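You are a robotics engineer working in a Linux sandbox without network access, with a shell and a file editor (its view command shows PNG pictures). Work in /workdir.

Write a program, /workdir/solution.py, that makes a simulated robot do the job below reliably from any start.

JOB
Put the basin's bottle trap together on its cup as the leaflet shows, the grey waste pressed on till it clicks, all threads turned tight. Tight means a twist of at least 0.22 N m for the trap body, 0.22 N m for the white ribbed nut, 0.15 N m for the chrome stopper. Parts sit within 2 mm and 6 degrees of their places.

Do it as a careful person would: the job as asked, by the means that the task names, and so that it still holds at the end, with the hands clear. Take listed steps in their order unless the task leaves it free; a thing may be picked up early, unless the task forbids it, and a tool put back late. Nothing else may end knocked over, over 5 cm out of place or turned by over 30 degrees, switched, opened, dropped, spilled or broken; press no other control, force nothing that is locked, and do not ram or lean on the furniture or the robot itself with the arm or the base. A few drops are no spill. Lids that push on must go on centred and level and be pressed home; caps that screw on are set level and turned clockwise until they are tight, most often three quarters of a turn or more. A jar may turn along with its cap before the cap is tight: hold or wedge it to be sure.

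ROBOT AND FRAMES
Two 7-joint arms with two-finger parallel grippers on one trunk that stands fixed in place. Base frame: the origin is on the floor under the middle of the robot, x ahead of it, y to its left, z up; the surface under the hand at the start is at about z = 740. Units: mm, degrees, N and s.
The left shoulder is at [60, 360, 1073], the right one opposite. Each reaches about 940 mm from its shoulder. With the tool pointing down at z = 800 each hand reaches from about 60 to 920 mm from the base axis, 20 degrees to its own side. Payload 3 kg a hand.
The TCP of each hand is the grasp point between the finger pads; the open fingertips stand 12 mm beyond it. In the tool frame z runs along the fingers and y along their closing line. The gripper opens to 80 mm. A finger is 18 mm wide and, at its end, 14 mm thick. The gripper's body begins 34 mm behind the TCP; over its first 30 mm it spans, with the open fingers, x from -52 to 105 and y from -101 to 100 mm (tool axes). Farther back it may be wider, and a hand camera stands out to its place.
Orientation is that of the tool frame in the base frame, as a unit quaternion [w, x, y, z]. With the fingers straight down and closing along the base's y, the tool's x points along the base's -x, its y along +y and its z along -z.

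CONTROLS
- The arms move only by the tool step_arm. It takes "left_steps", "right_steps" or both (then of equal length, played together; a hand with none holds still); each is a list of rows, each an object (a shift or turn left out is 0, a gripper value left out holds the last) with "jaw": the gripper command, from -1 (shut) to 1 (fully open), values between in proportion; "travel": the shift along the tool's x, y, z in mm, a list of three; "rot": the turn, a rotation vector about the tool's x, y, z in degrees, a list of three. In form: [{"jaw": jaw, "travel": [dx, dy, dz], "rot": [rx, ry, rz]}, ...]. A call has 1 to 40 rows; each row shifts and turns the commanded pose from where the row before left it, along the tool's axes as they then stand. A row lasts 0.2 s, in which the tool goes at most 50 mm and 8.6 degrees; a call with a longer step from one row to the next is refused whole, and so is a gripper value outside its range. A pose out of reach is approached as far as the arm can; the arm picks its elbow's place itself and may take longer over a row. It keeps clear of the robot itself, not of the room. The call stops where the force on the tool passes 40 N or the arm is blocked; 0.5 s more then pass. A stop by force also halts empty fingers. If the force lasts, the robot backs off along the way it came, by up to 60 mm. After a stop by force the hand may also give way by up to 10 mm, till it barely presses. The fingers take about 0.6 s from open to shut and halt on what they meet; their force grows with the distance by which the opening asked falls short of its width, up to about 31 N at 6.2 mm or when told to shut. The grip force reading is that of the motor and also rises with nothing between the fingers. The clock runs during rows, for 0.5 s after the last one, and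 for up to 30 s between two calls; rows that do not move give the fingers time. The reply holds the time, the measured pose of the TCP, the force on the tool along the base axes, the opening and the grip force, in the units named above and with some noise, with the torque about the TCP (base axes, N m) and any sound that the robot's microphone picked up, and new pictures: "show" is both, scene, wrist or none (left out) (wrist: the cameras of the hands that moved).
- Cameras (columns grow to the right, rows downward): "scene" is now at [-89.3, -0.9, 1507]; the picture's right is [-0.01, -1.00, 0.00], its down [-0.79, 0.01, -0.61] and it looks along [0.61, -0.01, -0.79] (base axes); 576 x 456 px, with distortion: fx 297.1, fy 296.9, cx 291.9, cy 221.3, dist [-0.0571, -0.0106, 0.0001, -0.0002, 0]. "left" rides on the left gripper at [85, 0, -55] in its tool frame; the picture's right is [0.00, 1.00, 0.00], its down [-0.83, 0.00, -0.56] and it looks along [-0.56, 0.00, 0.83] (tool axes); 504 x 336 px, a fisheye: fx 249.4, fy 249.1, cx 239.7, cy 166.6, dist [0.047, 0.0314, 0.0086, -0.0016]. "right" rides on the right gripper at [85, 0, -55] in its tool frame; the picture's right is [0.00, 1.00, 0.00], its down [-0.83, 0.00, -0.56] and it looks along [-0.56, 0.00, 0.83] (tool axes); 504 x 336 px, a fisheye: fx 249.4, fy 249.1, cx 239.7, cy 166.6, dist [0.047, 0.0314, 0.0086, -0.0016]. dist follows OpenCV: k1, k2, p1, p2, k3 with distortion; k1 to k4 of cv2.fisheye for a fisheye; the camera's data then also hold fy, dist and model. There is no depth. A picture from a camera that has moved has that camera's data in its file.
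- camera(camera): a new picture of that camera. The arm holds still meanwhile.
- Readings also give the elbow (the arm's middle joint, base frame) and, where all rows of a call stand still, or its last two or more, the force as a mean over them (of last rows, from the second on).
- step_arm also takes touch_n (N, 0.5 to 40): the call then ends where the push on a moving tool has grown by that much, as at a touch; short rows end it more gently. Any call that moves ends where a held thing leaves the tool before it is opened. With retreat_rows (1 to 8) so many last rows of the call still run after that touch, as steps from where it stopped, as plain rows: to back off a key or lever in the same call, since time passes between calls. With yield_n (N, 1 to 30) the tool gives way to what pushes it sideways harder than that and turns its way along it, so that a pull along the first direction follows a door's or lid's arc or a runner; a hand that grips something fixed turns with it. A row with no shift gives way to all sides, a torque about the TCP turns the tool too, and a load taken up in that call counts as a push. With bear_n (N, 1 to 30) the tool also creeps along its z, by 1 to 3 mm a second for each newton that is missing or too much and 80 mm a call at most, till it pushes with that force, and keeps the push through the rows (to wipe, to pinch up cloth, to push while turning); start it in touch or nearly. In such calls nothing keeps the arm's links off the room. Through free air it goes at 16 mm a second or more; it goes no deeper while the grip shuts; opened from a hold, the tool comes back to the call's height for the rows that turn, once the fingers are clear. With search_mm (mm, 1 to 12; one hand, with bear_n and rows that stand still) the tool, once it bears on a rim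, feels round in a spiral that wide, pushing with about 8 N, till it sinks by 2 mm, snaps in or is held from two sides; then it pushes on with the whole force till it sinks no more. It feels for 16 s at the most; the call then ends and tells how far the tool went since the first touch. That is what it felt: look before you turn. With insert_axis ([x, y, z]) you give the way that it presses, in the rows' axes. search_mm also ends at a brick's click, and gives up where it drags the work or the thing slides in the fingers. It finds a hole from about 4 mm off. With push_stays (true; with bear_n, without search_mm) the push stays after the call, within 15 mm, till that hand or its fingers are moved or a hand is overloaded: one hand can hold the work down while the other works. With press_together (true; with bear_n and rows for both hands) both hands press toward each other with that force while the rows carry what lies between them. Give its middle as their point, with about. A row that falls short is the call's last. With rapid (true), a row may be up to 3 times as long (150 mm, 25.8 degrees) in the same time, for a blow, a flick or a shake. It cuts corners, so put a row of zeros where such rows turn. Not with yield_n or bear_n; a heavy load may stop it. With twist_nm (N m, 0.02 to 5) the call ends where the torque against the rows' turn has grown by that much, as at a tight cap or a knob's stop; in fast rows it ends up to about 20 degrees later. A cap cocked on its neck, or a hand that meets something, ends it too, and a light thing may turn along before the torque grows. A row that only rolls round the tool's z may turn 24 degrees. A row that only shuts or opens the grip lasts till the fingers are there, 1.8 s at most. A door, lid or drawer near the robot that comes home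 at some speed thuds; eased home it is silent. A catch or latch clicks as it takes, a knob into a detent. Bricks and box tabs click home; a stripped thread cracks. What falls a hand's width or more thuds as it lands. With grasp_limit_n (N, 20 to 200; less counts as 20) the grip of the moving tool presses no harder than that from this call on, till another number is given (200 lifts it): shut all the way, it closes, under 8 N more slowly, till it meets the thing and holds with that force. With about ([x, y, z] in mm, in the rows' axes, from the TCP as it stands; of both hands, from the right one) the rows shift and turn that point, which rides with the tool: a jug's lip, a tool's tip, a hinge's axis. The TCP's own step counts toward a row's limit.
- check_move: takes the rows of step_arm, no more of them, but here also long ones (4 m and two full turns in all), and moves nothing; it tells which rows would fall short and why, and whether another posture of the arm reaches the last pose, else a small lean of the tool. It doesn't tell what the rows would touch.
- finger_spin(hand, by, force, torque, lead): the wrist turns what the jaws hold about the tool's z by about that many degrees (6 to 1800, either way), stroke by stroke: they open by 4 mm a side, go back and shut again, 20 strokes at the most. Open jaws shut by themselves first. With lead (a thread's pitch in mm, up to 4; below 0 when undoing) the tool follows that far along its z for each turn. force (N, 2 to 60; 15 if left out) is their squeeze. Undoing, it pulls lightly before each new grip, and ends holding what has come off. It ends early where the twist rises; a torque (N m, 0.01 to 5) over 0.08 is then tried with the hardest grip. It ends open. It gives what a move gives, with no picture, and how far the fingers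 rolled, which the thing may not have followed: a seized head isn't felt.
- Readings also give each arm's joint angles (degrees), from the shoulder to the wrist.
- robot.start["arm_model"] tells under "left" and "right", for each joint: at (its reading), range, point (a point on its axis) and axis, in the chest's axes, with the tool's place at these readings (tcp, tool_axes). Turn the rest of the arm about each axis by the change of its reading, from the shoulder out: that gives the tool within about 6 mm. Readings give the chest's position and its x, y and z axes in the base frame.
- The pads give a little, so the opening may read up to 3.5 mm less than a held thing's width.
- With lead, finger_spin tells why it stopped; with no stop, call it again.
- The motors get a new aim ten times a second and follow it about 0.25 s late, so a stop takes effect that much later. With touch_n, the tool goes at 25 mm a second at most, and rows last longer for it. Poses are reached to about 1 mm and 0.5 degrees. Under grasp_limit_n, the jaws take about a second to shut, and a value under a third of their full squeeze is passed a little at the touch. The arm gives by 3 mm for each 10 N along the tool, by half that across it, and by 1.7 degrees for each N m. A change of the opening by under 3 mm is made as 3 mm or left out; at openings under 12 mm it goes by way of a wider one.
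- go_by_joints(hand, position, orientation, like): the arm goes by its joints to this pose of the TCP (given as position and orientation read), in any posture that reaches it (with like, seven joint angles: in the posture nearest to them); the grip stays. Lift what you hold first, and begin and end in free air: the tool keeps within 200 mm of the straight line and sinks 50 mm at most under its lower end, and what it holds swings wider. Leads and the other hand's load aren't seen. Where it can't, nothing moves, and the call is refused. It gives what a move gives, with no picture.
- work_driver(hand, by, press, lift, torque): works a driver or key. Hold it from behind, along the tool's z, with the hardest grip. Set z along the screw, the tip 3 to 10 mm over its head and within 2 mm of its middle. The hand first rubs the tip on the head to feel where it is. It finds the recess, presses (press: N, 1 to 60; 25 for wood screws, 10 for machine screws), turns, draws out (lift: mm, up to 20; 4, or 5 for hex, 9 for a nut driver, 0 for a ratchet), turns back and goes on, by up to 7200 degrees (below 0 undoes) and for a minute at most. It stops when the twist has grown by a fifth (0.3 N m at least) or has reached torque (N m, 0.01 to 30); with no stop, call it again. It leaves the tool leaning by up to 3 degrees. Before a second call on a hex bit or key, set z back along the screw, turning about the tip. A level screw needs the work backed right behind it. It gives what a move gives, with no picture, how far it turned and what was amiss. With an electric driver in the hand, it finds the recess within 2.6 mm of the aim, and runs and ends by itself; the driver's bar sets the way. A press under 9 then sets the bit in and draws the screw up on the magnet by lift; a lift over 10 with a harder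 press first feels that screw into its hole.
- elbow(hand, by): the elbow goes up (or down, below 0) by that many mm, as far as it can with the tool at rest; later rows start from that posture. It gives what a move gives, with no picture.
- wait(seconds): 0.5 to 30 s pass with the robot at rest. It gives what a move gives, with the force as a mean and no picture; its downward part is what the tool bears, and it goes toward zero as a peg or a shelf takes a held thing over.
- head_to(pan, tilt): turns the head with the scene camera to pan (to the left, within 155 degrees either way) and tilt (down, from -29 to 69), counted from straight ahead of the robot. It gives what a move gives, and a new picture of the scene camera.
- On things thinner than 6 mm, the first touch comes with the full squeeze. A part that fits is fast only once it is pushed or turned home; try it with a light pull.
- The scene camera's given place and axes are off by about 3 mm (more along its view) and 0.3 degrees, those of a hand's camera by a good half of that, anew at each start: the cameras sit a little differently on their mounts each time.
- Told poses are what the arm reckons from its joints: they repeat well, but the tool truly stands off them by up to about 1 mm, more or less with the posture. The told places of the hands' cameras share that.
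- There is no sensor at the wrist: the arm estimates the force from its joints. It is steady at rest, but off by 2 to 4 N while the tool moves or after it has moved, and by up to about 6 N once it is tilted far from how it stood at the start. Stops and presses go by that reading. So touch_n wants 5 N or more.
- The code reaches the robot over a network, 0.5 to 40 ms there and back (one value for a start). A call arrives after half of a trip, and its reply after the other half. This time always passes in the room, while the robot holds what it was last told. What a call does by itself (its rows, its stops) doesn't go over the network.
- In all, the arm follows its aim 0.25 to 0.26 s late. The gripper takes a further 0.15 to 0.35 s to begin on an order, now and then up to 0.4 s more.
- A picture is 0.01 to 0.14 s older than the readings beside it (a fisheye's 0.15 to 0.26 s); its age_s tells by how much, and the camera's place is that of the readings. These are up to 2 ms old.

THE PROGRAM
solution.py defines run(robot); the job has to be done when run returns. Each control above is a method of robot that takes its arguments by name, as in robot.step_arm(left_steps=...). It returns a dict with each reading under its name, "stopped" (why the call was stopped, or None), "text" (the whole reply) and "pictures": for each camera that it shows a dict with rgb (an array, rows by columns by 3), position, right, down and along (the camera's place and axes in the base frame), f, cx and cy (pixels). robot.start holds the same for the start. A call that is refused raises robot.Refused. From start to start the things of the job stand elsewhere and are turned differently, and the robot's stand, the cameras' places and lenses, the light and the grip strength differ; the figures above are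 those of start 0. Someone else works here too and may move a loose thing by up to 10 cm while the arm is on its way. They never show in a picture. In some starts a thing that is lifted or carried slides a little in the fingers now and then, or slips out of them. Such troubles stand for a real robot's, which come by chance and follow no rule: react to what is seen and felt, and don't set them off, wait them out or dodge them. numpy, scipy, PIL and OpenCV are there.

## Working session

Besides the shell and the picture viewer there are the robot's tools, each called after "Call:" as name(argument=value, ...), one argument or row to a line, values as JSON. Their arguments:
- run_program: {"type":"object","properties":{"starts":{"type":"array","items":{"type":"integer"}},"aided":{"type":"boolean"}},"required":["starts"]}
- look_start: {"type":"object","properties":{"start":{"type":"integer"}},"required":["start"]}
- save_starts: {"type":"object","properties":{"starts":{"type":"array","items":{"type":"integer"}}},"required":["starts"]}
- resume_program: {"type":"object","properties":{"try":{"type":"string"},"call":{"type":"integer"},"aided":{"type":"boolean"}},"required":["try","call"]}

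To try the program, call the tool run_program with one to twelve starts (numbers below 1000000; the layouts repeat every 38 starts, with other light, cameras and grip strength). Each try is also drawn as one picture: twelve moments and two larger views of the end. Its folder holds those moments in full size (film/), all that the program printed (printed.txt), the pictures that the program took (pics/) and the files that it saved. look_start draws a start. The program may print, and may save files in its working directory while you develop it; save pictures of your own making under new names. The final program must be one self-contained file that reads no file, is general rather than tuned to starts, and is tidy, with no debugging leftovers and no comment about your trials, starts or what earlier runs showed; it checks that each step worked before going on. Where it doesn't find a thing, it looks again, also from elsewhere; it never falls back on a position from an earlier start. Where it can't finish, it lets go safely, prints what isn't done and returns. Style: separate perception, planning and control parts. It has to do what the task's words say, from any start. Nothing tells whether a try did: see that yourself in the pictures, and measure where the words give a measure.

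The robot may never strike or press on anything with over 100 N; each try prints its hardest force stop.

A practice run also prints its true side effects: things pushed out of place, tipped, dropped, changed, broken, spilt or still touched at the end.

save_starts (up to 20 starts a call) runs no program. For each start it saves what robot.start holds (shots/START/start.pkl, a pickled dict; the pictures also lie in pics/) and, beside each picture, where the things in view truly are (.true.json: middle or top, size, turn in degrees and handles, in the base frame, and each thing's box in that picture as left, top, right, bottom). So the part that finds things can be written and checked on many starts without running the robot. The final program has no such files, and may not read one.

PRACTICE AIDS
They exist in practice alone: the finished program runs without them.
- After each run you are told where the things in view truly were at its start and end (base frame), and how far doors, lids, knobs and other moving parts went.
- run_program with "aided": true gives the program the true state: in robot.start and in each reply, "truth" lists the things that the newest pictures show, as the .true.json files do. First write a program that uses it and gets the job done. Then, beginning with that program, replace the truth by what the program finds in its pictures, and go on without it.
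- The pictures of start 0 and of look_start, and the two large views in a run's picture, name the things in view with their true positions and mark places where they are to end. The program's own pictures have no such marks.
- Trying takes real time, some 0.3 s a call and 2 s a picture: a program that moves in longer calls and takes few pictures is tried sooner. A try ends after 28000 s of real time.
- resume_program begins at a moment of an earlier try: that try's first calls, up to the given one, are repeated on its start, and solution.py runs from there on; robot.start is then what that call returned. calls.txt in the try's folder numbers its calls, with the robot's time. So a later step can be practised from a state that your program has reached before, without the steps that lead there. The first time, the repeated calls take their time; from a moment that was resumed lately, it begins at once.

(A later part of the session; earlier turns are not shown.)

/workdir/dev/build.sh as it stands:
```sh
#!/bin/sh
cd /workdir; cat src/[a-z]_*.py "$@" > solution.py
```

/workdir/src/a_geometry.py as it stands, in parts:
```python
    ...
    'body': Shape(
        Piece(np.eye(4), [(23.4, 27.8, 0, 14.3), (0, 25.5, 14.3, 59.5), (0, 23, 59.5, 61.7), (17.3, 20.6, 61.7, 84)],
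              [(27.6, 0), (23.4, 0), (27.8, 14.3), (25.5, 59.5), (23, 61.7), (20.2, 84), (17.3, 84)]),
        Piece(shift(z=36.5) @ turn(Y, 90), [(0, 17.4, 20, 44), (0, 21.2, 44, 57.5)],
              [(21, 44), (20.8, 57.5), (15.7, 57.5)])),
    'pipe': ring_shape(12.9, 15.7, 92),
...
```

```bash
cd /workdir && python3 - <<'E'
p='src/a_geometry.py'; s=open(p).read()
s=s.replace("[(27.6, 0), (23.4, 0), (27.8, 14.3), (25.5, 59.5), (23, 61.7), (20.2, 84), (17.3, 84)]","[(27.7, 0), (24.4, 0), (27.8, 13.4), (25.6, 58.7), (22.3, 61.7), (19.9, 84), (18.1, 84)]")
s=s.replace("[(23.4, 27.8, 0, 14.3), (0, 25.5, 14.3, 59.5), (0, 23, 59.5, 61.7), (17.3, 20.6, 61.7, 84)]","[(23.4, 28, 0, 13.4), (0, 25.6, 13.4, 58.7), (0, 22.3, 58.7, 61.7), (17.3, 20.6, 61.7, 84)]")
s=s.replace("[(21, 44), (20.8, 57.5), (15.7, 57.5)]","[(21, 44.3), (20.5, 57.5), (15.6, 57.5)]")
open(p,'w').write(s)
E
dev/build.sh; for f in e12 e16 e18 e19 e20 e22 e24 e25; do echo "## $f"; cat dev/$f.py; done
```

```text
## e12
def run(robot):
    b=Bot(robot); h='right'; o='left'
    def f(tag,*names):
        l=b.last; ex=b.extra()[-90:] if 'stop' in b.extra() or 'ound' in b.extra() else ''; b.snap(o,tag)
        print(tag,l[h+'_position'],'F',l[h+'_ft_force'],'gap',l[h+'_finger_gap'],l[h+'_grip_force'],ex); b.tr(*names)
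    cup=A(540,-4.3,750); p=A(464,-305,0)
    b.move(o,[540,250,1000]); b.look(o,cup+[0,0,130],300,yaw=-80,pitch=15,tag='side')
    b.by(h,[0,-150,100])
    goj(b,h,p+[0,0,880],DOWN); b.jaw(h,52)
    b.move(h,p+[0,0,764.5],DOWN,step=25); b.snap(h,'at')
    for g in (41,38,35,32): b.jaw(h,g,2); b.st(h); b.snap(h,'g%d'%g)
    b.move(h,p+[0,0,970],DOWN,step=30); b.snap(h,'lift'); b.tr('washer')
## e16
def run(robot):
    b=Bot(robot); h='left'; o='right'
    def f(tag,*names):
        l=b.last; ex=b.extra().split('|',1)[1:] ; b.snap(o,tag); T=b.truth
        print(tag,l[h+'_position'],'F',l[h+'_ft_force'],'Tz',l[h+'_ft_torque'][2],'gap',l[h+'_finger_gap'],ex); b.tr(*names)
    b.raw(h,[{}]*4,bear_n=1); b.jaw(h,62); b.raw(h,[{'rot':[0,0,-20]}]*7); b.by(h,[0,0,4]); b.jaw(h,0)
    b.raw(h,[{}]*8,bear_n=30)
    for k in range(3): b.raw(h,[{'rot':[0,0,3]}]*4,bear_n=30); print(b.last[h+'_ft_torque'],b.last[h+'_position'])
    f('tight','nut','body','cup')
    b.raw(h,[{}]*8,bear_n=1); b.jaw(h,70); b.sync(h); b.by(h,[0,0,110]); f('off','pipe')
    cup=A(*b.c('pipe')[:2],750); p=A(638,-52,0)
    b.move(h,p+[0,0,1000],DOWN);b.move(h,p+[0,0,1000],Rz(-60)@DOWN)
    b.move(h,p+[0,0,779],step=25); b.jaw(h,0); b.snap(h,'at')
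    b.move(h,p+[0,0,990],step=30); b.move(h,cup+[0,0,240],step=30); b.move(h,cup+[0,0,207],step=6); f('near','waste'); b.snap(h,'near')
    b.by(h,[0,0,-30],step=2,touch_n=6); f('touch','waste')
    for F in (12,20,30):
        b.raw(h,[{}]*10,bear_n=F); f('bear%d'%F,'waste'); print([k for k in b.last if not k.startswith(('left','right'))])
    b.raw(h,[{}]*8,bear_n=1); b.jaw(h,72); b.sync(h); b.by(h,[0,0,60]); f('off','waste','pipe'); b.snap(h,'off')
## e18
def run(robot):
    b=Bot(robot); h='right'; o='left'
    def f(tag,*names):
        l=b.last; ex=b.extra().split('|',1)[1:] ; b.snap(o,tag); T=b.truth
        print(tag,l[h+'_position'],'F',l[h+'_ft_force'],'Tz',l[h+'_ft_torque'][2],'gap',l[h+'_finger_gap'],[e[:30] for e in ex]); b.tr(*names)
    cup=A(542,-2.4,750)
    b.move(h,cup+[0,0,215],jaw=43); 
    b.by(h,[0,0,-20],step=2,touch_n=6); f('touch','gasket')
    for F in (10,20): b.raw(h,[{}]*8,bear_n=F); f('tamp','gasket')
    b.raw(h,[{}]*8,bear_n=1); b.by(h,[0,0,60]); f('open','gasket','waste')
    cup[:2]=b.c('waste')[:2]
    p=A(579,98,0); b.by(o,[0,150,50])
    b.move(h,p+[0,0,1010],Rz(-60)@DOWN,jaw=68)
    b.move(h,p+[0,0,1010],Rz(-75)@DOWN)
    b.move(h,p+[0,0,767],step=25); b.jaw(h,0,grasp_limit_n=200); b.snap(h,'at'); b.st(h)
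    b.move(h,p+[0,0,1000],step=30); b.move(h,cup+[0,0,250],Rz(0)@DOWN,step=30); b.move(h,cup+[0,0,226],step=6); b.by(o,[0,-120,-50]); f('near','strainer'); b.snap(h,'near')
    b.by(h,[0,0,-30],step=2,touch_n=6); f('touch','strainer')
    b.raw(h,[{}]*10,bear_n=15); f('bear','strainer')
    b.raw(h,[{}]*8,bear_n=1); b.jaw(h,72); b.sync(h); b.by(h,[0,0,60]); f('off','strainer','gasket','waste'); b.snap(h,'off')
    cup[:2]=b.c('waste')[:2]; p=A(529.5,-144,0)
    b.move(h,p+[0,0,1010],Rz(75)@DOWN); b.jaw(h,52); b.move(h,p+[0,0,773],step=25); b.jaw(h,0); b.snap(h,'at'); b.st(h)
    b.move(h,p+[0,0,1010],step=30); b.move(h,cup+[0,0,260],Rz(75)@DOWN,step=30); b.move(h,cup+[0,0,233],step=6); f('near','stopper'); b.snap(h,'near')
    b.by(h,[0,0,-30],step=2,touch_n=6); f('touch','stopper')
    b.raw(h,[{}]*10,bear_n=8); f('bear','stopper')
## e19
def run(robot):
    b=Bot(robot); h='right'; o='left'
    def f(tag,*names):
        l=b.last; ex=b.extra().split('|',1)[1:] ; b.snap(o,tag); T=b.truth
        print(tag,l[h+'_position'],'F',l[h+'_ft_force'],'Tz',l[h+'_ft_torque'][2],'gap',l[h+'_finger_gap'],l[h+'_grip_force'],ex); b.tr(*names)
    cup=A(542,-2,750); p=A(619,-231,0); R=Rz(6)@DOWN
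    b.jaw(h,66)
    b.move(h,p+[0,0,769.5],R,step=25); b.jaw(h,32,2); b.by(h,[0,0,20],step=5); b.snap(h,'g'); b.st(h); b.tr('gasket')
    b.move(h,p+[0,0,990],step=15); b.snap(h,'lift'); b.tr('gasket')
    b.move(h,cup+[1,0,240],step=20); b.move(h,cup+[1,0,204],step=6); f('near','gasket','waste'); b.snap(h,'near')
    b.by(h,[0,0,-12],step=1,touch_n=5); f('touch','gasket')
    b.raw(h,[{}]*10,bear_n=8,search_mm=4); f('search','gasket','waste'); b.snap(h,'search')
    b.raw(h,[{}]*8,bear_n=1); b.jaw(h,66); b.sync(h); f('open','gasket'); b.by(h,[0,0,60]); b.snap(h,'open'); b.tr('gasket','waste')
    cup[:2]=b.c('waste')[:2]
    p=A(579,98,0); b.by(o,[0,150,50])
    b.move(h,p+[0,60,1020],Rz(-45)@DOWN,jaw=68)
    Rg=Rz(-90)@Ry(-15)@DOWN
    print(Rg)
    b.move(h,p+[0,60,1020],Rg)
    b.move(h,p+[0,0,761]-Rg[:,2]*120,step=25); b.move(h,p+[0,0,761],step=15); b.jaw(h,0,grasp_limit_n=200); b.snap(h,'at'); b.st(h); b.tr('strainer')
    b.by(h,-Rg[:,2]*120,step=25); b.move(h,p+[0,50,1020],step=30); b.move(h,cup+[0,0,260],Rz(60)@Rg,step=30); b.move(h,cup+[0,0,220],step=6); b.by(o,[0,-120,-50]); f('near','strainer','waste'); b.snap(h,'near')
    b.by(h,[0,0,-30],step=2,touch_n=6); f('touch','strainer')
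    b.raw(h,[{}]*10,bear_n=10,search_mm=4); f('bear','strainer')
    b.raw(h,[{}]*8,bear_n=1); b.jaw(h,72); b.sync(h); b.by(h,[0,0,60]); f('off','strainer','gasket','waste'); b.snap(h,'off')
## e20
def run(robot):
    b=Bot(robot); h='right'; o='left'
    def f(tag,*names):
        l=b.last; ex=[e[:50] for e in b.extra().split('|')[1:]] ; b.snap(o,tag); T=b.truth
        print(tag,l[h+'_position'],'F',l[h+'_ft_force'],'Tz',l[h+'_ft_torque'][2],'gap',l[h+'_finger_gap'],l[h+'_grip_force'],ex); b.tr(*names)
    cup=A(542,-2,750)
    b.by(h,[-4,0,0],step=1); f('near','gasket','waste'); b.snap(h,'near')
    b.by(h,[0,0,-12],step=1,touch_n=5); f('touch','gasket','waste'); b.snap(h,'touch')
    b.jaw(h,66); b.sync(h); f('open','gasket'); b.by(h,[0,0,60]); b.snap(h,'open'); b.tr('gasket','waste')
    cup[:2]=b.c('waste')[:2]
    p=A(579,98,0); b.by(o,[0,150,50])
    b.move(h,p+[0,60,1020],Rz(-45)@DOWN,jaw=68)
    Rg=Rz(-90)@Ry(-15)@DOWN
    b.move(h,p+[0,60,1020],Rg)
    g=p+[0,2,765.5]
    b.move(h,g-Rg[:,2]*120,step=25); b.move(h,g,step=15); b.jaw(h,0,grasp_limit_n=200); b.snap(h,'at'); b.st(h); b.tr('strainer')
    b.by(h,-Rg[:,2]*120,step=25); b.move(h,p+[0,50,1020],step=30); b.move(h,cup+[0,0,260],Rz(60)@Rg,step=30); b.move(h,cup+[0,0,220],step=6); b.by(o,[0,-120,-50]); f('near','strainer','waste')
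    b.by(h,[*(b.c('waste')-b.c('strainer'))[:2],0],step=1); b.snap(h,'near')
    b.by(h,[0,0,-30],step=2,touch_n=6); f('touch','strainer'); b.snap(h,'touch')
    b.jaw(h,72); b.sync(h); b.by(h,[0,0,60]); f('off','strainer','gasket','waste'); b.snap(h,'off')
    cup[:2]=b.c('waste')[:2]; p=A(529.5,-144,0)
    b.move(h,p+[0,0,1010],Rz(75)@DOWN); b.jaw(h,52); b.move(h,p+[0,0,773],step=25); b.jaw(h,0); b.snap(h,'at'); b.st(h)
    b.move(h,p+[0,0,1010],step=30); b.move(h,cup+[0,0,260],Rz(75)@DOWN,step=30); b.move(h,cup+[0,0,233],step=6); f('near','stopper','waste'); b.snap(h,'near')
    b.by(h,[0,0,-30],step=2,touch_n=6); f('touch','stopper')
    for k in range(5):
        b.raw(h,[{'rot':[0,0,20]}]*7,bear_n=8); f('turn','stopper','waste','cup')
        b.raw(h,[{'rot':[0,0,20]}]*6,bear_n=8); f('turn','stopper','waste','cup')
        b.raw(h,[{}]*6,bear_n=1); b.jaw(h,48); b.raw(h,[{'rot':[0,0,-20]}]*13); b.jaw(h,0)
## e22
def run(robot):
    b=Bot(robot); h='right'; o='left'
    def f(tag,*names):
        l=b.last; ex=[e[:50] for e in b.extra().split('|')[1:] if 'joints' not in e] ; b.snap(o,tag); T=b.truth
        print(tag,l[h+'_position'],'F',l[h+'_ft_force'],'Tz',l[h+'_ft_torque'][2],'gap',l[h+'_finger_gap'],ex,' '.join('%s %s y%d t%d'%(n,b.c(n),[t for k,t in T.items() if n in k][0]['yaw'],[t for k,t in T.items() if n in k][0]['tilt']) for n in names))
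    cup=A(542.3,-1.3,750)
    b.by(o,[0,100,30]); b.look(o,cup+[0,0,185],310,yaw=-80,pitch=20,tag='side')
    p=A(579,98,0); b.by(o,[0,150,50])
    b.move(h,p+[0,60,1020],Rz(-45)@DOWN,jaw=68)
    Rg=Rz(-90)@Ry(-15)@DOWN
    b.move(h,p+[0,60,1020],Rg)
    g=p+[0,2,765.5]
    b.move(h,g-Rg[:,2]*120,step=25); b.move(h,g,step=15); b.jaw(h,0,grasp_limit_n=200); b.snap(h,'at'); b.st(h); b.tr('strainer')
    b.by(h,-Rg[:,2]*120,step=25); b.move(h,p+[0,50,1020],step=30); b.move(h,cup+[0,0,260],Rz(60)@Rg,step=30); b.move(h,cup+[0,0,220],step=6); b.by(o,[0,-120,-50]); f('near','strainer','waste')
    b.by(h,[*(b.c('waste')-b.c('strainer'))[:2],0],step=1); b.snap(h,'near')
    b.by(h,[0,0,-30],step=2,touch_n=6); f('touch','strainer'); b.snap(h,'touch')
    b.jaw(h,72); b.sync(h); b.by(h,[0,0,60]); f('off','strainer','gasket','waste'); b.snap(h,'off')
    cup[:2]=b.c('waste')[:2]; p=A(529.5,-144,0)
    b.move(h,p+[0,0,1010],Rz(75)@DOWN); b.jaw(h,52); b.move(h,p+[0,0,773],step=25); b.jaw(h,0); b.snap(h,'at'); b.st(h)
    b.move(h,p+[0,0,1010],step=30); b.move(h,cup+[0,0,260],Rz(75)@DOWN,step=30); b.move(h,cup+[0,0,233],step=6); f('near','stopper','waste'); b.snap(h,'near')
    b.by(h,[0,0,-30],step=2,touch_n=6); f('touch','stopper')
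    for k in range(9):
        b.raw(h,[{'rot':[0,0,20]}]*13,bear_n=8); f('turn','stopper','cup','strainer')
        b.raw(h,[{}]*6,bear_n=1); b.jaw(h,48); b.raw(h,[{'rot':[0,0,-20]}]*13); f('open','stopper'); b.snap(h,'open')
        b.move(h,b.c('stopper')+[0,0,10],step=2,free=False); b.jaw(h,0)
## e24
def run(robot):
    b=Bot(robot); h='left'; o='right'
    def f(tag,*names):
        l=b.last; ex=[e[:50] for e in b.extra().split('|')[1:] if 'joints' not in e] ; b.snap(o,tag); T=b.truth
        Y=lambda n:[t for k,t in T.items() if n in k][0]['yaw']
        print(tag,l[h+'_position'],'F',l[h+'_ft_force'],'Tz',l[h+'_ft_torque'][2],l[h+'_finger_gap'],ex,'cup',b.c('cup'),Y('cup'),' '.join('%s %d'%(n,(Y(n)-Y('cup'))%360) for n in ('body','nut','pipe')))
    f('start')
    b.raw(h,[{}]*8,bear_n=1); b.jaw(h,62); b.raw(h,[{'rot':[0,0,-20]}]*5); b.move(h,b.c('nut')+[0,0,16],step=2); b.jaw(h,0); f('grip')
    for F in (15,22,26,30):
        b.raw(h,[{}]*10,bear_n=F); f('still %d'%F)
        for k in range(3): b.raw(h,[{'rot':[0,0,3]}]*4,bear_n=F); f('turn')
## e25
def run(robot):
    b=Bot(robot); h='left'; o='right'
    def f(tag,*names):
        l=b.last; ex=[e[:50] for e in b.extra().split('|')[1:] if 'joints' not in e] ; b.snap('scene',tag); b.snap(o,tag); T=b.truth
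        Y=lambda n:[t for k,t in T.items() if n in k][0]['yaw']
        print(tag,l[h+'_position'],'F',l[h+'_ft_force'],'Tz',l[h+'_ft_torque'][2],l[o+'_ft_torque'][2],'q7',l[h+'_joint angles'][6],ex,'cup',b.c('cup'),Y('cup'),' '.join('%s %d'%(n,(Y(n)-Y('cup'))%360) for n in ('body','nut','pipe')))
    f('start'); print(b.pose(h)[1].round(2), b.pose(o))
    b.raw(h,[{}]*8,bear_n=1); b.jaw(h,62); b.raw(h,[{'rot':[0,0,-20]}]*5); b.move(h,b.c('nut')+[0,0,15],step=2); b.jaw(h,0); f('grip')
    b.by(h,[0,0,70],step=10); f('lifted'); print(b.pose(h)[1].round(2))
    c=b.c('cup')-[0,0,6]
    z=np.array([np.cos(np.radians(70))*np.cos(np.radians(8)),np.sin(np.radians(70))*np.cos(np.radians(8)),-np.sin(np.radians(8))])
    R=frame(z,[0,0,1]); b.jaw(o,80)
    b.by(o,[0,-80,0])
    goj(b,o,c-z*170+[0,0,60],R)
    b.move(o,c-z*100,step=20); f('pre')
    b.move(o,c-z*4,step=15); f('at'); b.st(o); b.jaw(o,0,grasp_limit_n=200); f('held'); b.st(o)
    for k in range(16):
        b.up(robot.step_arm(left_steps=[{'rot':[0,0,1]}]*3+[{}]*4)); f('turn')
```

```bash
cd /workdir && cut -c1-170 runs/031_start0/printed.txt | head -70; ls runs | head -40 | tr '\n' ' '
```

```text
start [542.2, -4.2, 891.3] F [0.9, -1.3, 9.7] Tz 0.05 -0.07 q7 -158.2 [] cup [542.  -4. 776.] -4.0 body 125 nut 148 pipe 328
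[[ 0.98  0.18  0.  ]
 [ 0.18 -0.98 -0.01]
 [ 0.    0.01 -1.  ]] (array([ 504.4, -209.6,  975.4]), array([[-0.12887092, -0.98506349,  0.11420249],
       [-0.74486295,  0.17218   ,  0.64461867],
       [-0.65465371, -0.0019926 , -0.75592629]]))
grip [540.7, -3.1, 891.5] F [0.3, -1.0, 1.3] Tz -0.01 -0.08 q7 -66.3 [] cup [541.  -3. 776.] -5.0 body 126 nut 149 pipe 328
lifted [541.2, -3.5, 962.6] F [-0.9, -2.4, -0.4] Tz -0.09 -0.11 q7 -63.2 [] cup [541.  -4. 847.] -5.0 body 126 nut 149 pipe 328
[[-0.34  0.94  0.  ]
 [ 0.94  0.34  0.  ]
 [ 0.    0.   -1.  ]]
goj [  2.5   8.8   1.9 152.1 110.6  74.4  17.8] 0.0 -> [3.7, 8.6, 0.8, 152.3, 110.9, 74.2, 18.1] err [ 0.3 -0.5 -0.3] t 335.6 None
OFF 1.6 0.3 right joints allow a turn about the tool's z of: [110.0, -220.0]
pre [540.9, -3.5, 961.8] F [-0.3, -1.2, -0.3] Tz -0.08 -0.3 q7 -63.3 [] cup [541.  -3. 846.] -5.0 body 126 nut 149 pipe 328
at [541.0, -3.4, 961.7] F [-0.3, -1.2, -0.5] Tz -0.1 -0.17 q7 -63.3 [] cup [541.  -3. 846.] -5.0 body 126 nut 149 pipe 328
 r t 339.0 [540.3, -7.9, 841.9] F [0.3, 1.0, -0.2] T [-0.1, -0.13, -0.17] gap 79.6 0.2 taken
held [540.9, -3.4, 961.7] F [-0.3, -1.3, -0.4] Tz -0.11 -0.16 q7 -63.3 [] cup [541.  -3. 846.] -5.0 body 126 nut 149 pipe 328
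 r t 340.9 [540.1, -8.0, 841.8] F [0.2, 1.1, -0.2] T [-0.1, -0.16, -0.16] gap 52.8 30.6 taken
turn [541.1, -3.5, 961.8] F [0.4, -1.0, -0.4] Tz 0.19 -0.29 q7 -66.1 [] cup [541.  -4. 846.] -5.0 body 125 nut 146 pipe 328
turn [541.0, -3.3, 961.6] F [-0.4, -1.2, -0.8] Tz 0.24 -0.35 q7 -69.0 [] cup [541.  -3. 846.] -5.0 body 125 nut 142 pipe 327
turn [541.1, -3.2, 961.9] F [0.6, -2.1, -2.1] Tz 0.28 -0.36 q7 -71.4 [] cup [541.  -3. 846.] -5.0 body 124 nut 140 pipe 326
turn [540.6, -3.7, 961.8] F [2.0, 0.5, -1.1] Tz 0.13 -0.52 q7 -74.2 [] cup [541.  -4. 846.] -5.0 body 123 nut 137 pipe 325
turn [541.1, -3.7, 961.9] F [0.4, -0.9, -1.7] Tz 0.34 -0.55 q7 -76.8 [] cup [541.  -4. 846.] -5.0 body 121 nut 134 pipe 324
turn [540.9, -3.6, 961.9] F [1.4, -0.8, -1.3] Tz 0.44 -0.56 q7 -79.8 [] cup [541.  -4. 846.] -5.0 body 120 nut 131 pipe 323
turn [540.8, -3.4, 961.7] F [1.0, 0.4, 0.3] Tz 0.42 -0.6 q7 -82.5 [] cup [541.  -4. 846.] -6.0 body 120 nut 130 pipe 323
turn [541.1, -3.2, 961.7] F [-0.1, -1.4, 0.6] Tz 0.27 -0.5 q7 -85.2 [] cup [541.  -4. 846.] -5.0 body 119 nut 128 pipe 322
turn [540.7, -3.6, 962.0] F [1.1, -0.6, -0.5] Tz 0.27 -0.39 q7 -87.9 [] cup [541.  -4. 846.] -5.0 body 119 nut 128 pipe 322
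turn [540.9, -3.5, 961.9] F [0.7, -1.7, 0.3] Tz 0.31 -0.35 q7 -90.7 [] cup [541.  -3. 846.] -5.0 body 119 nut 128 pipe 322
turn [540.6, -3.3, 961.8] F [1.2, -0.5, 1.3] Tz 0.42 -0.66 q7 -92.9 [] cup [541.  -4. 846.] -6.0 body 120 nut 128 pipe 322
turn [541.1, -3.7, 961.8] F [-1.0, -0.1, 0.5] Tz 0.55 -0.77 q7 -95.6 [] cup [542.  -4. 846.] -6.0 body 118 nut 126 pipe 321
turn [541.1, -3.3, 961.8] F [-0.4, -0.2, 1.1] Tz 0.56 -0.84 q7 -98.4 [] cup [541.  -4. 846.] -6.0 body 117 nut 123 pipe 320
turn [541.0, -3.7, 961.7] F [-0.6, -2.2, 0.1] Tz 0.66 -0.87 q7 -101.5 [] cup [541.  -4. 846.] -8.0 body 117 nut 122 pipe 319
turn [540.9, -3.7, 961.9] F [0.5, -1.5, -1.2] Tz 0.62 -0.88 q7 -103.7 [] cup [541.  -5. 846.] -8.0 body 116 nut 120 pipe 318
turn [541.1, -3.4, 961.6] F [1.1, -0.9, 0.7] Tz 0.75 -1.04 q7 -106.5 [] cup [541.  -5. 846.] -8.0 body 115 nut 119 pipe 318
002_start1 004_start0 005_start0 006_start0 007_start0 008_start0 009_start0 010_start0 011_start0 012_start0 013_start0 014_start0 015_start0 016_start0 017_start0 018_start0 019_start0 020_start0 021_start0 022_start0 023_start0 024_start0 025_start0 026_start0 027_start0 028_start0 029_start0 030_start0 031_start0 032_start0 032_start22 033_start12 033_start21 034_start22 034_start32 034_start36 034_start8 035_start1 035_start10 035_start11 
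```

```bash
cd /workdir && grep -l finger_spin dev/*.py; for f in e7 e8 e9 e10 e11 e13 e14 e15; do echo "## $f"; grep -v "def f\|l=b.last\|print(tag" dev/$f.py; done; grep -l finger_spin runs/0[0-3]*_start0/calls.txt
```

```text
## e7
def run(robot):
    b=Bot(robot); h='left'; b.snap(h)
    cup=b.c('cup'); R=Rz(6)@DOWN
    b.move(h,[539.5,-2,812],R,step=10); b.st(h)
    b.raw(h,[{}]*10,bear_n=28); b.st(h,'bear'); b.snap('right'); b.tr('seal')
    b.raw(h,[{}]*5,bear_n=28); b.st(h,'bear')
    b.by(h,[0,0,150]); b.snap(h); b.tr('seal','cup')
    b.move('right',[500,-400,1050])
    ax=A(0.156,-0.988,0.03); neck=A(411.2,333,770)
    z=-(ax+A(0,0,1)); Rg=frame(z,A(0,0,1))
    tcp=neck-3.5*Rg[:,2]
    goj(b,h,tcp-60*Rg[:,2]+[0,0,90],Rg)
    b.move(h,tcp-60*Rg[:,2],Rg,jaw=62); b.snap(h,'pre')
    b.move(h,tcp,Rg,step=15); b.st(h,'at'); b.jaw(h,0,grasp_limit_n=200); b.st(h,'shut'); b.snap(h,'shut')
    b.by(h,[0,0,150],step=25); b.st(h,'lift'); b.snap(h,'lift'); b.tr('body')
    Ru=frame(A(0.7071,0,-0.7071),A(0,0,-1)); Ru=Rz(-60)@Ru
    spot=A(545,185,750+74)-3.5*Ru[:,2]
    goj(b,h,spot+[0,0,100],Ru); b.snap(h,'turned'); b.tr('body')
    b.move(h,spot+[0,0,10],Ru,step=20)
    b.by(h,[0,0,-20],step=2,touch_n=6); b.st(h,'down'); b.snap(h,'down'); b.tr('body')
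    b.jaw(h,65); b.move(h,b.cmd[h][0]-50*Ru[:,2],step=20); b.snap(h,'off'); b.tr('body')
    b.by(h,[0,0,80])
## e8
def run(robot):
    b=Bot(robot); h='left'; b.snap(h)
    cup=A(540.2,-3.2,750); ax=A(546,185.6,0)
    R=Rz(60)@DOWN
    goj(b,h,ax+[0,0,920],R); b.jaw(h,62)
    b.move(h,ax+[0,0,827],R,step=20); b.jaw(h,0); b.st(h,'shut'); b.snap(h,'shut')
    b.move(h,ax+[0,0,910],step=20)
    b.move(h,[*cup[:2],910]); b.snap(h,'over'); b.tr('body','cup')
    b.look('right',cup+[0,0,50],300,yaw=80,pitch=20,tag='side')
    b.move(h,[*cup[:2],884],step=10); b.snap('right','near'); b.snap(h,'near')
    b.by(h,[0,0,-20],step=2,touch_n=6); b.st(h,'touch'); b.snap('right','touch'); b.tr('body','cup')
    b.raw(h,[{}]*5,bear_n=10); b.st(h,'bear'); b.snap('right'); b.tr('body','cup')
    for k in range(5):
        b.raw(h,[{'rot':[0,0,6]}]*6,bear_n=10,twist_nm=0.4); b.st(h,'turn'); b.snap('right'); b.tr('body','cup')
## e9
def run(robot):
    b=Bot(robot); h='left'
        print('z',l['left_position'],'F',l['left_ft_force'],'T',l['left_ft_torque'],'q7',l['left_joint angles'][6],'body',T['trap body']['yaw'],T['trap body']['foot_top_z'],'cup',T['trap cup']['yaw'],T['trap cup']['centre'],(l['stopped'] or '')[:100])
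    b.raw(h,[{'rot':[0,0,10]}]*12,bear_n=10,twist_nm=0.4); f()
    for s in range(3):
        b.raw(h,[{}]*4,bear_n=1); b.jaw(h,52)
        b.raw(h,[{'rot':[0,0,-20]}]*15); b.jaw(h,0); f()
        for k in range(5):
            b.raw(h,[{'rot':[0,0,10]}]*6,bear_n=10,twist_nm=0.4); f()
## e10
def run(robot):
    b=Bot(robot); h='left'
        if snap: b.snap('right')
        rel=(T['trap body']['yaw']-T['trap cup']['yaw'])%360 if snap else ''
    b.raw(h,[{}]*4,bear_n=1); b.jaw(h,52)
    b.raw(h,[{'rot':[0,0,-20]}]*15); b.jaw(h,0); f('regrip')
    for F in (10,20,30):
        b.raw(h,[{}]*6,bear_n=F); f('press%d'%F)
        for k in range(4):
            b.raw(h,[{'rot':[0,0,3]}]*3,bear_n=F); f('  turn',k in(1,3))
    for tw in (0.5,0.35,0.25,0.18,0.12,0.08):
        b.raw(h,[{'rot':[0,0,-1]}]*2,bear_n=30); f('back',False)
        b.raw(h,[{'rot':[0,0,2]}]*10,bear_n=30,twist_nm=tw); f('tw%.2f'%tw)
## e11
def run(robot):
    b=Bot(robot); h='left'
    b.raw(h,[{}]*6,bear_n=1); b.jaw(h,60); b.sync(h); b.by(h,[0,0,90]); f('free','cup','body','seal')
    cup=b.c('cup'); p=A(354,48,0)
    goj(b,h,p+[0,0,950],DOWN); b.jaw(h,50)
    b.move(h,p+[0,0,826],DOWN,step=25); b.jaw(h,0); b.snap(h,'pipe')
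    b.move(h,p+[0,0,990],DOWN,step=30); b.move(h,[*cup[:2],990]); b.snap(h,'pipe')
    b.look('right',cup+[0,0,110],300,yaw=80,pitch=20,tag='side')
    b.move(h,[*cup[:2],966],step=8); b.snap(h,'near'); f('near','pipe','cup')
    b.by(h,[0,0,-50],step=3,touch_n=6); f('touch','pipe','cup')
    for F in (10,20,30,30):
        b.raw(h,[{}]*12,bear_n=F); f('bear%d'%F,'pipe'); print(b.extra())
    b.raw(h,[{}]*8,bear_n=1); b.jaw(h,50); b.sync(h); b.by(h,[0,0,60]); f('off','pipe','cup'); b.snap(h,'off')
## e13
def run(robot):
    b=Bot(robot); h='right'; o='left'
    cup=A(540,-4.3,750)
    b.move(h,cup+[0,0,220],DOWN,step=30); b.move(h,cup+[0,0,193],step=6); f('near','washer','pipe'); b.snap(h,'near')
    for k in range(4):
        b.by(h,[0,0,-3],step=1,free=False); f('d','washer')
    b.snap(h,'on')
    b.jaw(h,46); f('open','washer'); b.snap(h,'open')
## e14
def run(robot):
    b=Bot(robot); h='right'; o='left'
    cup=A(540,-4.3,750); p=A(464,-305,0); off=A(0,17.5,0)
    b.move(o,[540,250,1000]); b.look(o,cup+[0,0,130],300,yaw=-80,pitch=15,tag='side')
    b.by(h,[0,-150,100])
    goj(b,h,p+off+[0,0,880],DOWN); b.jaw(h,15)
    b.move(h,p+off+[0,0,766],DOWN,step=25); b.jaw(h,0,grasp_limit_n=20); b.snap(h,'at'); f('shut','washer')
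    b.move(h,p+off+[0,0,970],DOWN,step=30); b.snap(h,'lift'); b.tr('washer')
    d=b.pose(h)[0]-b.c('washer'); d[2]=0
    b.move(h,cup+d+[0,0,220],DOWN,step=30); b.move(h,cup+d+[0,0,193],step=6); f('near','washer','pipe'); b.snap(h,'near')
    for k in range(5):
        b.by(h,[0,0,-3],step=1,free=False); f('d','washer')
    b.snap(h,'on')
    b.jaw(h,15); f('open','washer'); b.by(h,[0,0,25]); b.snap(h,'open')
    b.move(h,cup+[0,0,200],jaw=33.5); b.move(h,cup+[0,0,192]); 
    for k in range(6):
        b.by(h,[0,0,-10],step=3,free=False); f('push','washer')
## e15
def run(robot):
    b=Bot(robot); h='left'; o='right'
    b.by(o,[0,0,120]); b.sync(o); b.move(o,[540,-250,1000],jaw=80)
    cup=A(540.5,-4.3,750); p=A(467,247,0)
    b.look(o,cup+[0,0,130],320,yaw=80,pitch=15,tag='side'); cup[:2]=b.c('pipe')[:2]
    b.by(h,[0,100,100]); R=Rz(110)@DOWN
    goj(b,h,p+[0,0,880],R); b.jaw(h,66)
    b.move(h,p+[0,0,775],R,step=25); b.jaw(h,0,grasp_limit_n=200); b.snap(h,'at')
    b.move(h,p+[0,0,970],R,step=30); b.move(h,cup+[0,0,220],R,step=30); b.move(h,cup+[0,0,202],step=6); f('near'); b.snap(h,'near')
    b.by(h,[0,0,-70],step=3,touch_n=6); f('touch')
    b.raw(h,[{}]*5,bear_n=10); f('bear')
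    for s in range(5):
        for k in range(2):
            b.raw(h,[{'rot':[0,0,10]}]*14,bear_n=10); f('turn')
        b.raw(h,[{}]*4,bear_n=1); b.jaw(h,62)
        b.raw(h,[{'rot':[0,0,-20]}]*14); b.jaw(h,0)
```

```bash
cd /workdir && for f in e3 e4 e5 e6 e17 e21 e23; do echo "## $f"; grep -v "def f\|l=b.last\|print(tag" dev/$f.py; done; for r in 021 022 023 024; do echo "#### $r"; cut -c1-200 runs/${r}_start0/printed.txt | head -24; done
```

```text
## e3
def run(robot):
    b=Bot(robot)
    T=dict(b.truth)
    # ring tests
    b.move('right',[500,-450,1050])
    h='left'
    c=np.array(T['red seal']['centre'])
    b.move(h,[c[0],c[1],850],Rz(6)@DOWN); b.up(robot.wait(seconds=0.5)); b.snap(h,'above')
    b.jaw(h,66)
    b.move(h,[c[0],c[1],768],Rz(6)@DOWN,step=20); b.st(h); b.snap(h,'at')
    b.move(h,[c[0],c[1],764],Rz(6)@DOWN,step=20); b.st(h)
    for g in (58,54,50,46,42):
        b.jaw(h,g,3); b.st(h); b.snap(h,'g%d'%g)
    print(b.last['text'])
    b.move(h,[c[0],c[1],830],Rz(6)@DOWN,step=10); b.st(h); b.snap(h,'lift')
    print(b.truth['red seal'])
    b.look('right',[c[0],c[1],825],250,yaw=70,pitch=15,tag='side')
## e4
def run(robot):
    b=Bot(robot)
    T=dict(b.truth)
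    h='left'
    P=np.array([520,60,950.])
    b.move(h,P,DOWN); b.st(h)
    for k in range(4):
        b.move(h,P,DOWN); b.st(h)
    print('small steps')
    for d in ([0.3,0,0],)*4+([0,0.3,0],)*4+([0,0,0.3],)*4+([0,0,0],)*2:
        b.up(robot.step_arm(left_steps=[{'travel':d}])); print(d,b.last['left_position'],b.last['left_orientation'])
    b.move(h,P,Rz(90)@DOWN); b.move(h,P,Rz(90)@DOWN); b.st(h)
    b.jaw(h,20,3)
    # right camera looks along +y, from a level direction
    for pitch,roll in ((0,0),):
        R=Rz(90)@Ry(pitch-55.7)@DOWN
        b.move('right',[500,-250,1050],DOWN)
        b.move('right',[520,-250,1050],R); b.st('right')
        b.look('right',P+[0,0,10],230,yaw=90,pitch=0,tag='f1'); b.st('right')
    b.move(h,P,Rz(0)@DOWN); b.up(robot.wait(seconds=0.5)); b.st(h); b.snap('right','f2')
    b.move(h,P,Rz(45)@DOWN); b.jaw(h,80,3); b.st(h); b.snap('right','f3')
    b.snap('left','own80')
    b.jaw(h,0,3); b.st(h); b.snap('left','own0'); b.snap('right','f4')
## e5
def run(robot):
    b=Bot(robot); h='left'
    cup=b.c('cup'); c=b.c('seal')
    b.move('right',[540,-300,1000],Rz(80)@DOWN)
    R=Rz(6)@DOWN; off=R@A(0,24.2,0)
    b.move(h,c+off+[0,0,60],R,jaw=18)
    b.move(h,[*(c+off)[:2],771.5],R,step=15); b.st(h); b.snap(h,'at')
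    b.jaw(h,0,grasp_limit_n=20); b.st(h,'shut'); b.snap(h,'shut'); b.tr('seal')
    b.by(h,[0,0,70],step=15); b.st(h,'lift'); b.snap(h,'lift'); b.tr('seal')
    b.move(h,[*(cup+off)[:2],830],R); b.snap(h,'over'); b.tr('seal')
    b.look('right',cup+[0,0,50],260,yaw=90,pitch=25,tag='side')
    b.move(h,[*(cup+off)[:2],817],R,step=5); b.snap(h,'near'); b.snap('right','near'); b.tr('seal')
    b.by(h,[0,0,-6],step=1,touch_n=5); b.st(h,'touch'); b.snap(h,'touch'); b.snap('right','touch'); b.tr('seal','cup')
    b.jaw(h,14); b.st(h,'open'); b.snap(h,'open'); b.snap('right','open'); b.tr('seal','cup')
    b.by(h,[0,0,25],step=10); b.snap(h,'up'); b.snap('right','up'); b.tr('seal','cup')
## e6
def run(robot):
    b=Bot(robot); h='left'; b.snap(h)
    cup=b.c('cup')
    R=Rz(6)@DOWN
    b.move(h,[*cup[:2],835],R,jaw=46.5)
    b.move(h,[*cup[:2],820],R,step=5); b.st(h)
    for k in range(12):
        b.by(h,[0,0,-1.5],step=1,free=False); print(b.cmd[h][0][2],b.last['left_position'],b.last['left_ft_force'])
        if k%2: b.snap('right'); b.tr('seal')
    b.by(h,[0,0,40],step=10); b.snap(h,'up'); b.tr('seal','cup')
## e17
def run(robot):
    b=Bot(robot); h='right'; o='left'
    cup=A(542,-2,750); p=A(619,-231,0)
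    b.move(o,[540,250,1100]); b.move(o,[540,250,1100],Rz(-80)@DOWN); b.look(o,cup+[0,0,185],310,yaw=-80,pitch=20,tag='side')
    b.by(h,[0,-150,100]); R=Rz(6)@DOWN
    goj(b,h,p+[0,0,880],R); b.jaw(h,66)
    for g in (48,44,41,38):
        b.move(h,p+[0,0,765],R,step=25); b.jaw(h,g,2); b.by(h,[0,0,20],step=5); b.snap(h,'g%d'%g); print(g,b.last[h+'_finger_gap'],b.last[h+'_grip_force']); b.tr('gasket')
        if b.c("gasket")[2]>780: break
        b.jaw(h,66)
    b.move(h,p+[0,0,990],step=15); b.snap(h,'lift'); b.tr('gasket')
    b.move(h,cup+[0,0,240],step=20); b.move(h,cup+[0,0,202],step=6); f('near','gasket','waste'); b.snap(h,'near')
    for k in range(3):
        b.by(h,[0,0,-3],step=1,free=False); f('d','gasket')
    b.jaw(h,66); f('open','gasket'); b.by(h,[0,0,30]); b.snap(h,'open')
## e21
def run(robot):
    b=Bot(robot); h='right'; o='left'
    cup=A(542,-2,750)
    b.by(h,[-4,0,0],step=1); f('near','gasket','waste'); b.snap(h,'near')
    b.by(h,[0,0,-12],step=1,touch_n=5); f('touch','gasket','waste'); b.snap(h,'touch')
    for F in (5,10,15,20): b.raw(h,[{}]*8,bear_n=F); f('bear','gasket','waste')
    b.raw(h,[{}]*8,bear_n=1); b.jaw(h,66); b.sync(h); f('open','gasket'); b.by(h,[0,0,30]); b.snap(h,'open'); b.tr('gasket','waste')
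    b.by(h,[0,-250,100])
    for pitch,dist in((15,130),(3,130),(40,120)):
        b.look(o,cup+[0,0,185],dist,yaw=-80,pitch=pitch,tag='side')
## e23
def run(robot):
    b=Bot(robot); h='right'; o='left'
        Y=lambda n:[t for k,t in T.items() if n in k][0]['yaw']
    f('start')
    for F in (8,15,22,30):
        b.raw(h,[{}]*10,bear_n=F); f('still %d'%F)
        for k in range(3): b.raw(h,[{'rot':[0,0,3]}]*4+[{}]*3,bear_n=F); f('turn')
    b.raw(h,[{}]*8,bear_n=1); f('rel'); b.jaw(h,50); f('open'); b.sync(h); b.by(h,[0,0,80]); f('off'); b.tr('cup','seal','body','pipe','nut','waste','gasket','strainer','stopper')
#### 021
OFF 1.7 0.3 left joints allow a turn about the tool's z of: [150.0, -210.0]
OFF 1.9 0.6 left joints allow a turn about the tool's z of: [110.0, -220.0]
goj [ 13.   20.2  -0.  122.2   0.   37.6   7. ] 0.0 -> [12.6, 20.1, 0.3, 122.4, 0.0, 37.4, 7.0] err [-0.1 -0.3  0.2] t 377.2 None
53 53.0 0.7
   TRUE gasket [619.0, -231.0, 776.0] yaw -84.0 tilt 0 [773.0, 779.0]
   TRUE gasket [619.0, -231.0, 761.0] yaw -84.0 tilt 0 [758.0, 764.0]
OFF 7.7 2.3 right joints allow a turn about the tool's z of: [90.0, -270.0]
OFF 5.1 2.3 right joints allow a turn about the tool's z of: [90.0, -270.0]
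near [539.4, 2.2, 953.3] F [-0.3, 0.9, -2.2] gap 52.6 0.0 []
   TRUE gasket [619.0, -231.0, 761.0] yaw -84.0 tilt 0 [758.0, 764.0]
   TRUE waste [542.0, -2.0, 930.0] yaw -109.0 tilt 0 [905.0, 955.0]
d [539.5, 2.4, 949.8] F [1.4, 0.2, -0.7] gap 52.6 0.1 []
   TRUE gasket [619.0, -231.0, 761.0] yaw -84.0 tilt 0 [758.0, 764.0]
d [539.4, 2.0, 947.1] F [0.9, 0.2, -0.2] gap 52.6 0.1 []
   TRUE gasket [619.0, -231.0, 761.0] yaw -84.0 tilt 0 [758.0, 764.0]
d [539.6, 2.2, 946.7] F [1.2, -1.2, 3.0] gap 52.8 0.2 []
   TRUE gasket [619.0, -231.0, 761.0] yaw -84.0 tilt 0 [758.0, 764.0]
open [539.9, 2.5, 946.4] F [1.5, -0.3, 3.1] gap 65.6 0.0 []
   TRUE gasket [619.0, -231.0, 761.0] yaw -84.0 tilt 0 [758.0, 764.0]
OFF 4.7 1.2 right joints allow a turn about the tool's z of: [90.0, -250.0]
#### 022
OFF 1.7 0.3 left joints allow a turn about the tool's z of: [150.0, -210.0]
goj [ 13.   20.2  -0.  122.2   0.   37.6   7. ] 0.0 -> [13.2, 20.2, -0.2, 122.2, 0.6, 37.5, 6.4] err [ 0.6 -0.1  0. ] t 377.4 None
48 46.9 2.3
   TRUE gasket [619.0, -232.0, 778.0] yaw -84.0 tilt 0 [775.0, 781.0]
44 42.7 1.8
   TRUE gasket [619.0, -232.0, 778.0] yaw -84.0 tilt 0 [775.0, 781.0]
41 41.8 3.9
   TRUE gasket [619.0, -232.0, 778.0] yaw -84.0 tilt 1 [775.0, 782.0]
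38 37.6 3.5
   TRUE gasket [619.0, -232.0, 781.0] yaw -84.0 tilt 0 [778.0, 784.0]
   TRUE gasket [619.0, -230.0, 985.0] yaw -84.0 tilt 0 [982.0, 988.0]
OFF 1.9 0.6 right joints allow a turn about the tool's z of: [90.0, -250.0]
near [542.3, -1.9, 951.6] F [-0.2, 1.5, -1.3] gap 53.7 20.3 []
   TRUE gasket [543.0, -2.0, 948.0] yaw -84.0 tilt 1 [945.0, 951.0]
   TRUE waste [542.0, -2.0, 930.0] yaw -109.0 tilt 0 [905.0, 955.0]
d [542.9, -1.8, 948.7] F [0.0, 0.5, -1.1] gap 54.3 19.7 []
   TRUE gasket [544.0, -2.0, 945.0] yaw -84.0 tilt 1 [942.0, 948.0]
d [542.7, -1.7, 946.8] F [-0.2, 1.3, 0.5] gap 54.3 19.8 []
   TRUE gasket [544.0, -2.0, 943.0] yaw -84.0 tilt 0 [940.0, 946.0]
d [543.2, -1.6, 946.4] F [0.0, 1.1, 6.3] gap 54.3 20.1 []
   TRUE gasket [544.0, -2.0, 943.0] yaw -84.0 tilt 0 [940.0, 946.0]
open [543.1, -1.8, 946.5] F [0.1, 0.8, -1.1] gap 66.2 0.0 []
   TRUE gasket [544.0, -3.0, 939.0] yaw -84.0 tilt 5 [933.0, 945.0]
#### 023
pinch [541.2, -2.9, 940.6] F [1.1, 0.9, -0.1] Tz 0.04 gap 55.4 []
   TRUE gasket [541.0, -2.0, 940.0] yaw -84.0 tilt 4 [934.0, 945.0]
open [541.6, -3.1, 990.5] F [0.7, 2.1, -0.1] Tz -0.03 gap 65.6 []
   TRUE gasket [542.0, -2.0, 939.0] yaw -84.0 tilt 5 [933.0, 946.0]
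   TRUE waste [542.0, -1.0, 930.0] yaw -109.0 tilt 0 [905.0, 955.0]
OFF 1.7 0.2 right joints allow a turn about the tool's z of: [170.0, -180.0]
STOPPED stopped in row 7 (right hand): the force on the tool passed its limit at 42 N (the readings are from after the stop); the commanded pose is now the measured one
 r t 432.9 [578.7, 96.8, 890.6] F [0.5, -0.5, 1.2] T [-0.19, 0.08, -0.14] gap 0.0 23.6 taken
OFF 1.5 0.4 right joints allow a turn about the tool's z of: [170.0, -190.0] | stops so far: 1, the hardest at 42 N
near [542.3, -1.4, 974.7] F [0.6, 1.2, -1.3] Tz -0.02 gap 0.0 [' stops so far: 1, the hardest ']
   TRUE strainer [579.0, 98.0, 756.0] yaw 99.0 tilt 0 [750.0, 762.0]
STOPPED stopped in row 7 (right hand): the force on the tool changed by as much as was asked; the commanded pose now lies on the row's line, as far along as the tool got
touch [543.1, -1.5, 967.9] F [1.4, 0.9, -1.2] Tz -0.03 gap 0.0 [' stops so far: 1, the hardest ']
   TRUE strainer [579.0, 98.0, 756.0] yaw 99.0 tilt 0 [750.0, 762.0]
bear [543.6, -0.8, 967.6] F [-0.1, -1.1, 14.1] Tz -0.07 gap 0.0 [' stops so far: 1, the hardest ']
   TRUE strainer [579.0, 98.0, 756.0] yaw 99.0 tilt 0 [750.0, 762.0]
OFF 2.4 0.5 right joints allow a turn about the tool's z of: [170.0, -190.0] | stops so far: 1, the hardest at 42 N
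off [542.8, -1.4, 1025.9] F [2.5, 0.8, -1.2] Tz -0.09 gap 71.5 [' stops so far: 1, the hardest ']
   TRUE strainer [579.0, 98.0, 756.0] yaw 99.0 tilt 0 [750.0, 762.0]
   TRUE gasket [556.0, -2.0, 940.0] yaw -85.0 tilt 7 [933.0, 947.0]
   TRUE waste [555.0, -1.0, 931.0] yaw -109.0 tilt 4 [904.0, 959.0]
 r t 453.8 [530.0, -144.0, 773.4] F [-0.3, 2.3, -0.9] T [-0.28, -0.15, -0.08] gap 35.2 30.5 taken
near [554.0, -1.0, 983.0] F [0.2, 1.3, -1.4] Tz 0.06 gap 35.2 [' stops so far: 1, the hardest ']
   TRUE stopper [554.0, -1.0, 971.0] yaw 106.0 tilt 1 [959.0, 984.0]
#### 024
STOPPED stopped in row 8 (right hand): the force on the tool changed by as much as was asked; the commanded pose now lies on the row's line, as far along as the tool got
touch [541.8, -2.5, 956.0] F [0.5, 0.8, 0.0] Tz 0.1 gap 43.3 [' stopped in row 8 (right hand)']
   TRUE gasket [544.0, -2.0, 940.0] yaw -84.0 tilt 3 [935.0, 944.0]
tamp [541.9, -2.4, 955.5] F [0.7, 0.9, 10.7] Tz 0.07 gap 43.6 []
   TRUE gasket [544.0, -2.0, 939.0] yaw -84.0 tilt 3 [935.0, 944.0]
tamp [543.5, -1.5, 955.2] F [-1.4, -0.8, 21.2] Tz 0.07 gap 43.6 []
   TRUE gasket [545.0, -1.0, 939.0] yaw -84.0 tilt 4 [934.0, 944.0]
OFF 1.7 0.1 right joints allow a turn about the tool's z of: [90.0, -270.0]
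open [541.3, -2.7, 1014.2] F [0.0, 1.8, -0.9] Tz -0.02 gap 43.3 []
   TRUE gasket [544.0, -2.0, 939.0] yaw -84.0 tilt 4 [934.0, 944.0]
   TRUE waste [542.0, -2.0, 930.0] yaw -109.0 tilt 0 [905.0, 955.0]
OFF 1.6 0.2 left joints allow a turn about the tool's z of: [90.0, -250.0]
STOPPED stopped in row 10 (right hand): the arm was blocked (hand on something outside); the commanded pose is now the measured one
 r t 433.0 [580.2, 101.8, 775.5] F [1.1, 0.2, -0.1] T [-0.19, 0.11, -0.06] gap 0.0 24.2 taken
near [542.2, -2.2, 975.4] F [1.0, 1.8, -2.0] Tz -0.1 gap 0.0 [' stops so far: 1']
   TRUE strainer [579.0, 98.0, 756.0] yaw 99.0 tilt 0 [750.0, 762.0]
STOPPED stopped in row 6 (right hand): the force on the tool changed by as much as was asked; the commanded pose now lies on the row's line, as far along as the tool got
touch [542.3, -2.3, 967.9] F [-0.4, 1.8, 0.0] Tz -0.01 gap 0.0 [' stops so far: 1 | stopped in ']
   TRUE strainer [579.0, 98.0, 756.0] yaw 99.0 tilt 0 [750.0, 762.0]
bear [543.3, -1.7, 967.6] F [-1.6, -0.7, 15.3] Tz -0.02 gap 0.0 [' stops so far: 1']
   TRUE strainer [579.0, 98.0, 756.0] yaw 99.0 tilt 0 [750.0, 762.0]
off [541.6, -1.8, 1026.3] F [0.1, 0.6, -1.4] Tz -0.05 gap 72.2 [' stops so far: 1']
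   TRUE strainer [579.0, 98.0, 756.0] yaw 99.0 tilt 0 [750.0, 762.0]
   TRUE gasket [542.0, -2.0, 938.0] yaw -87.0 tilt 2 [934.0, 943.0]
```

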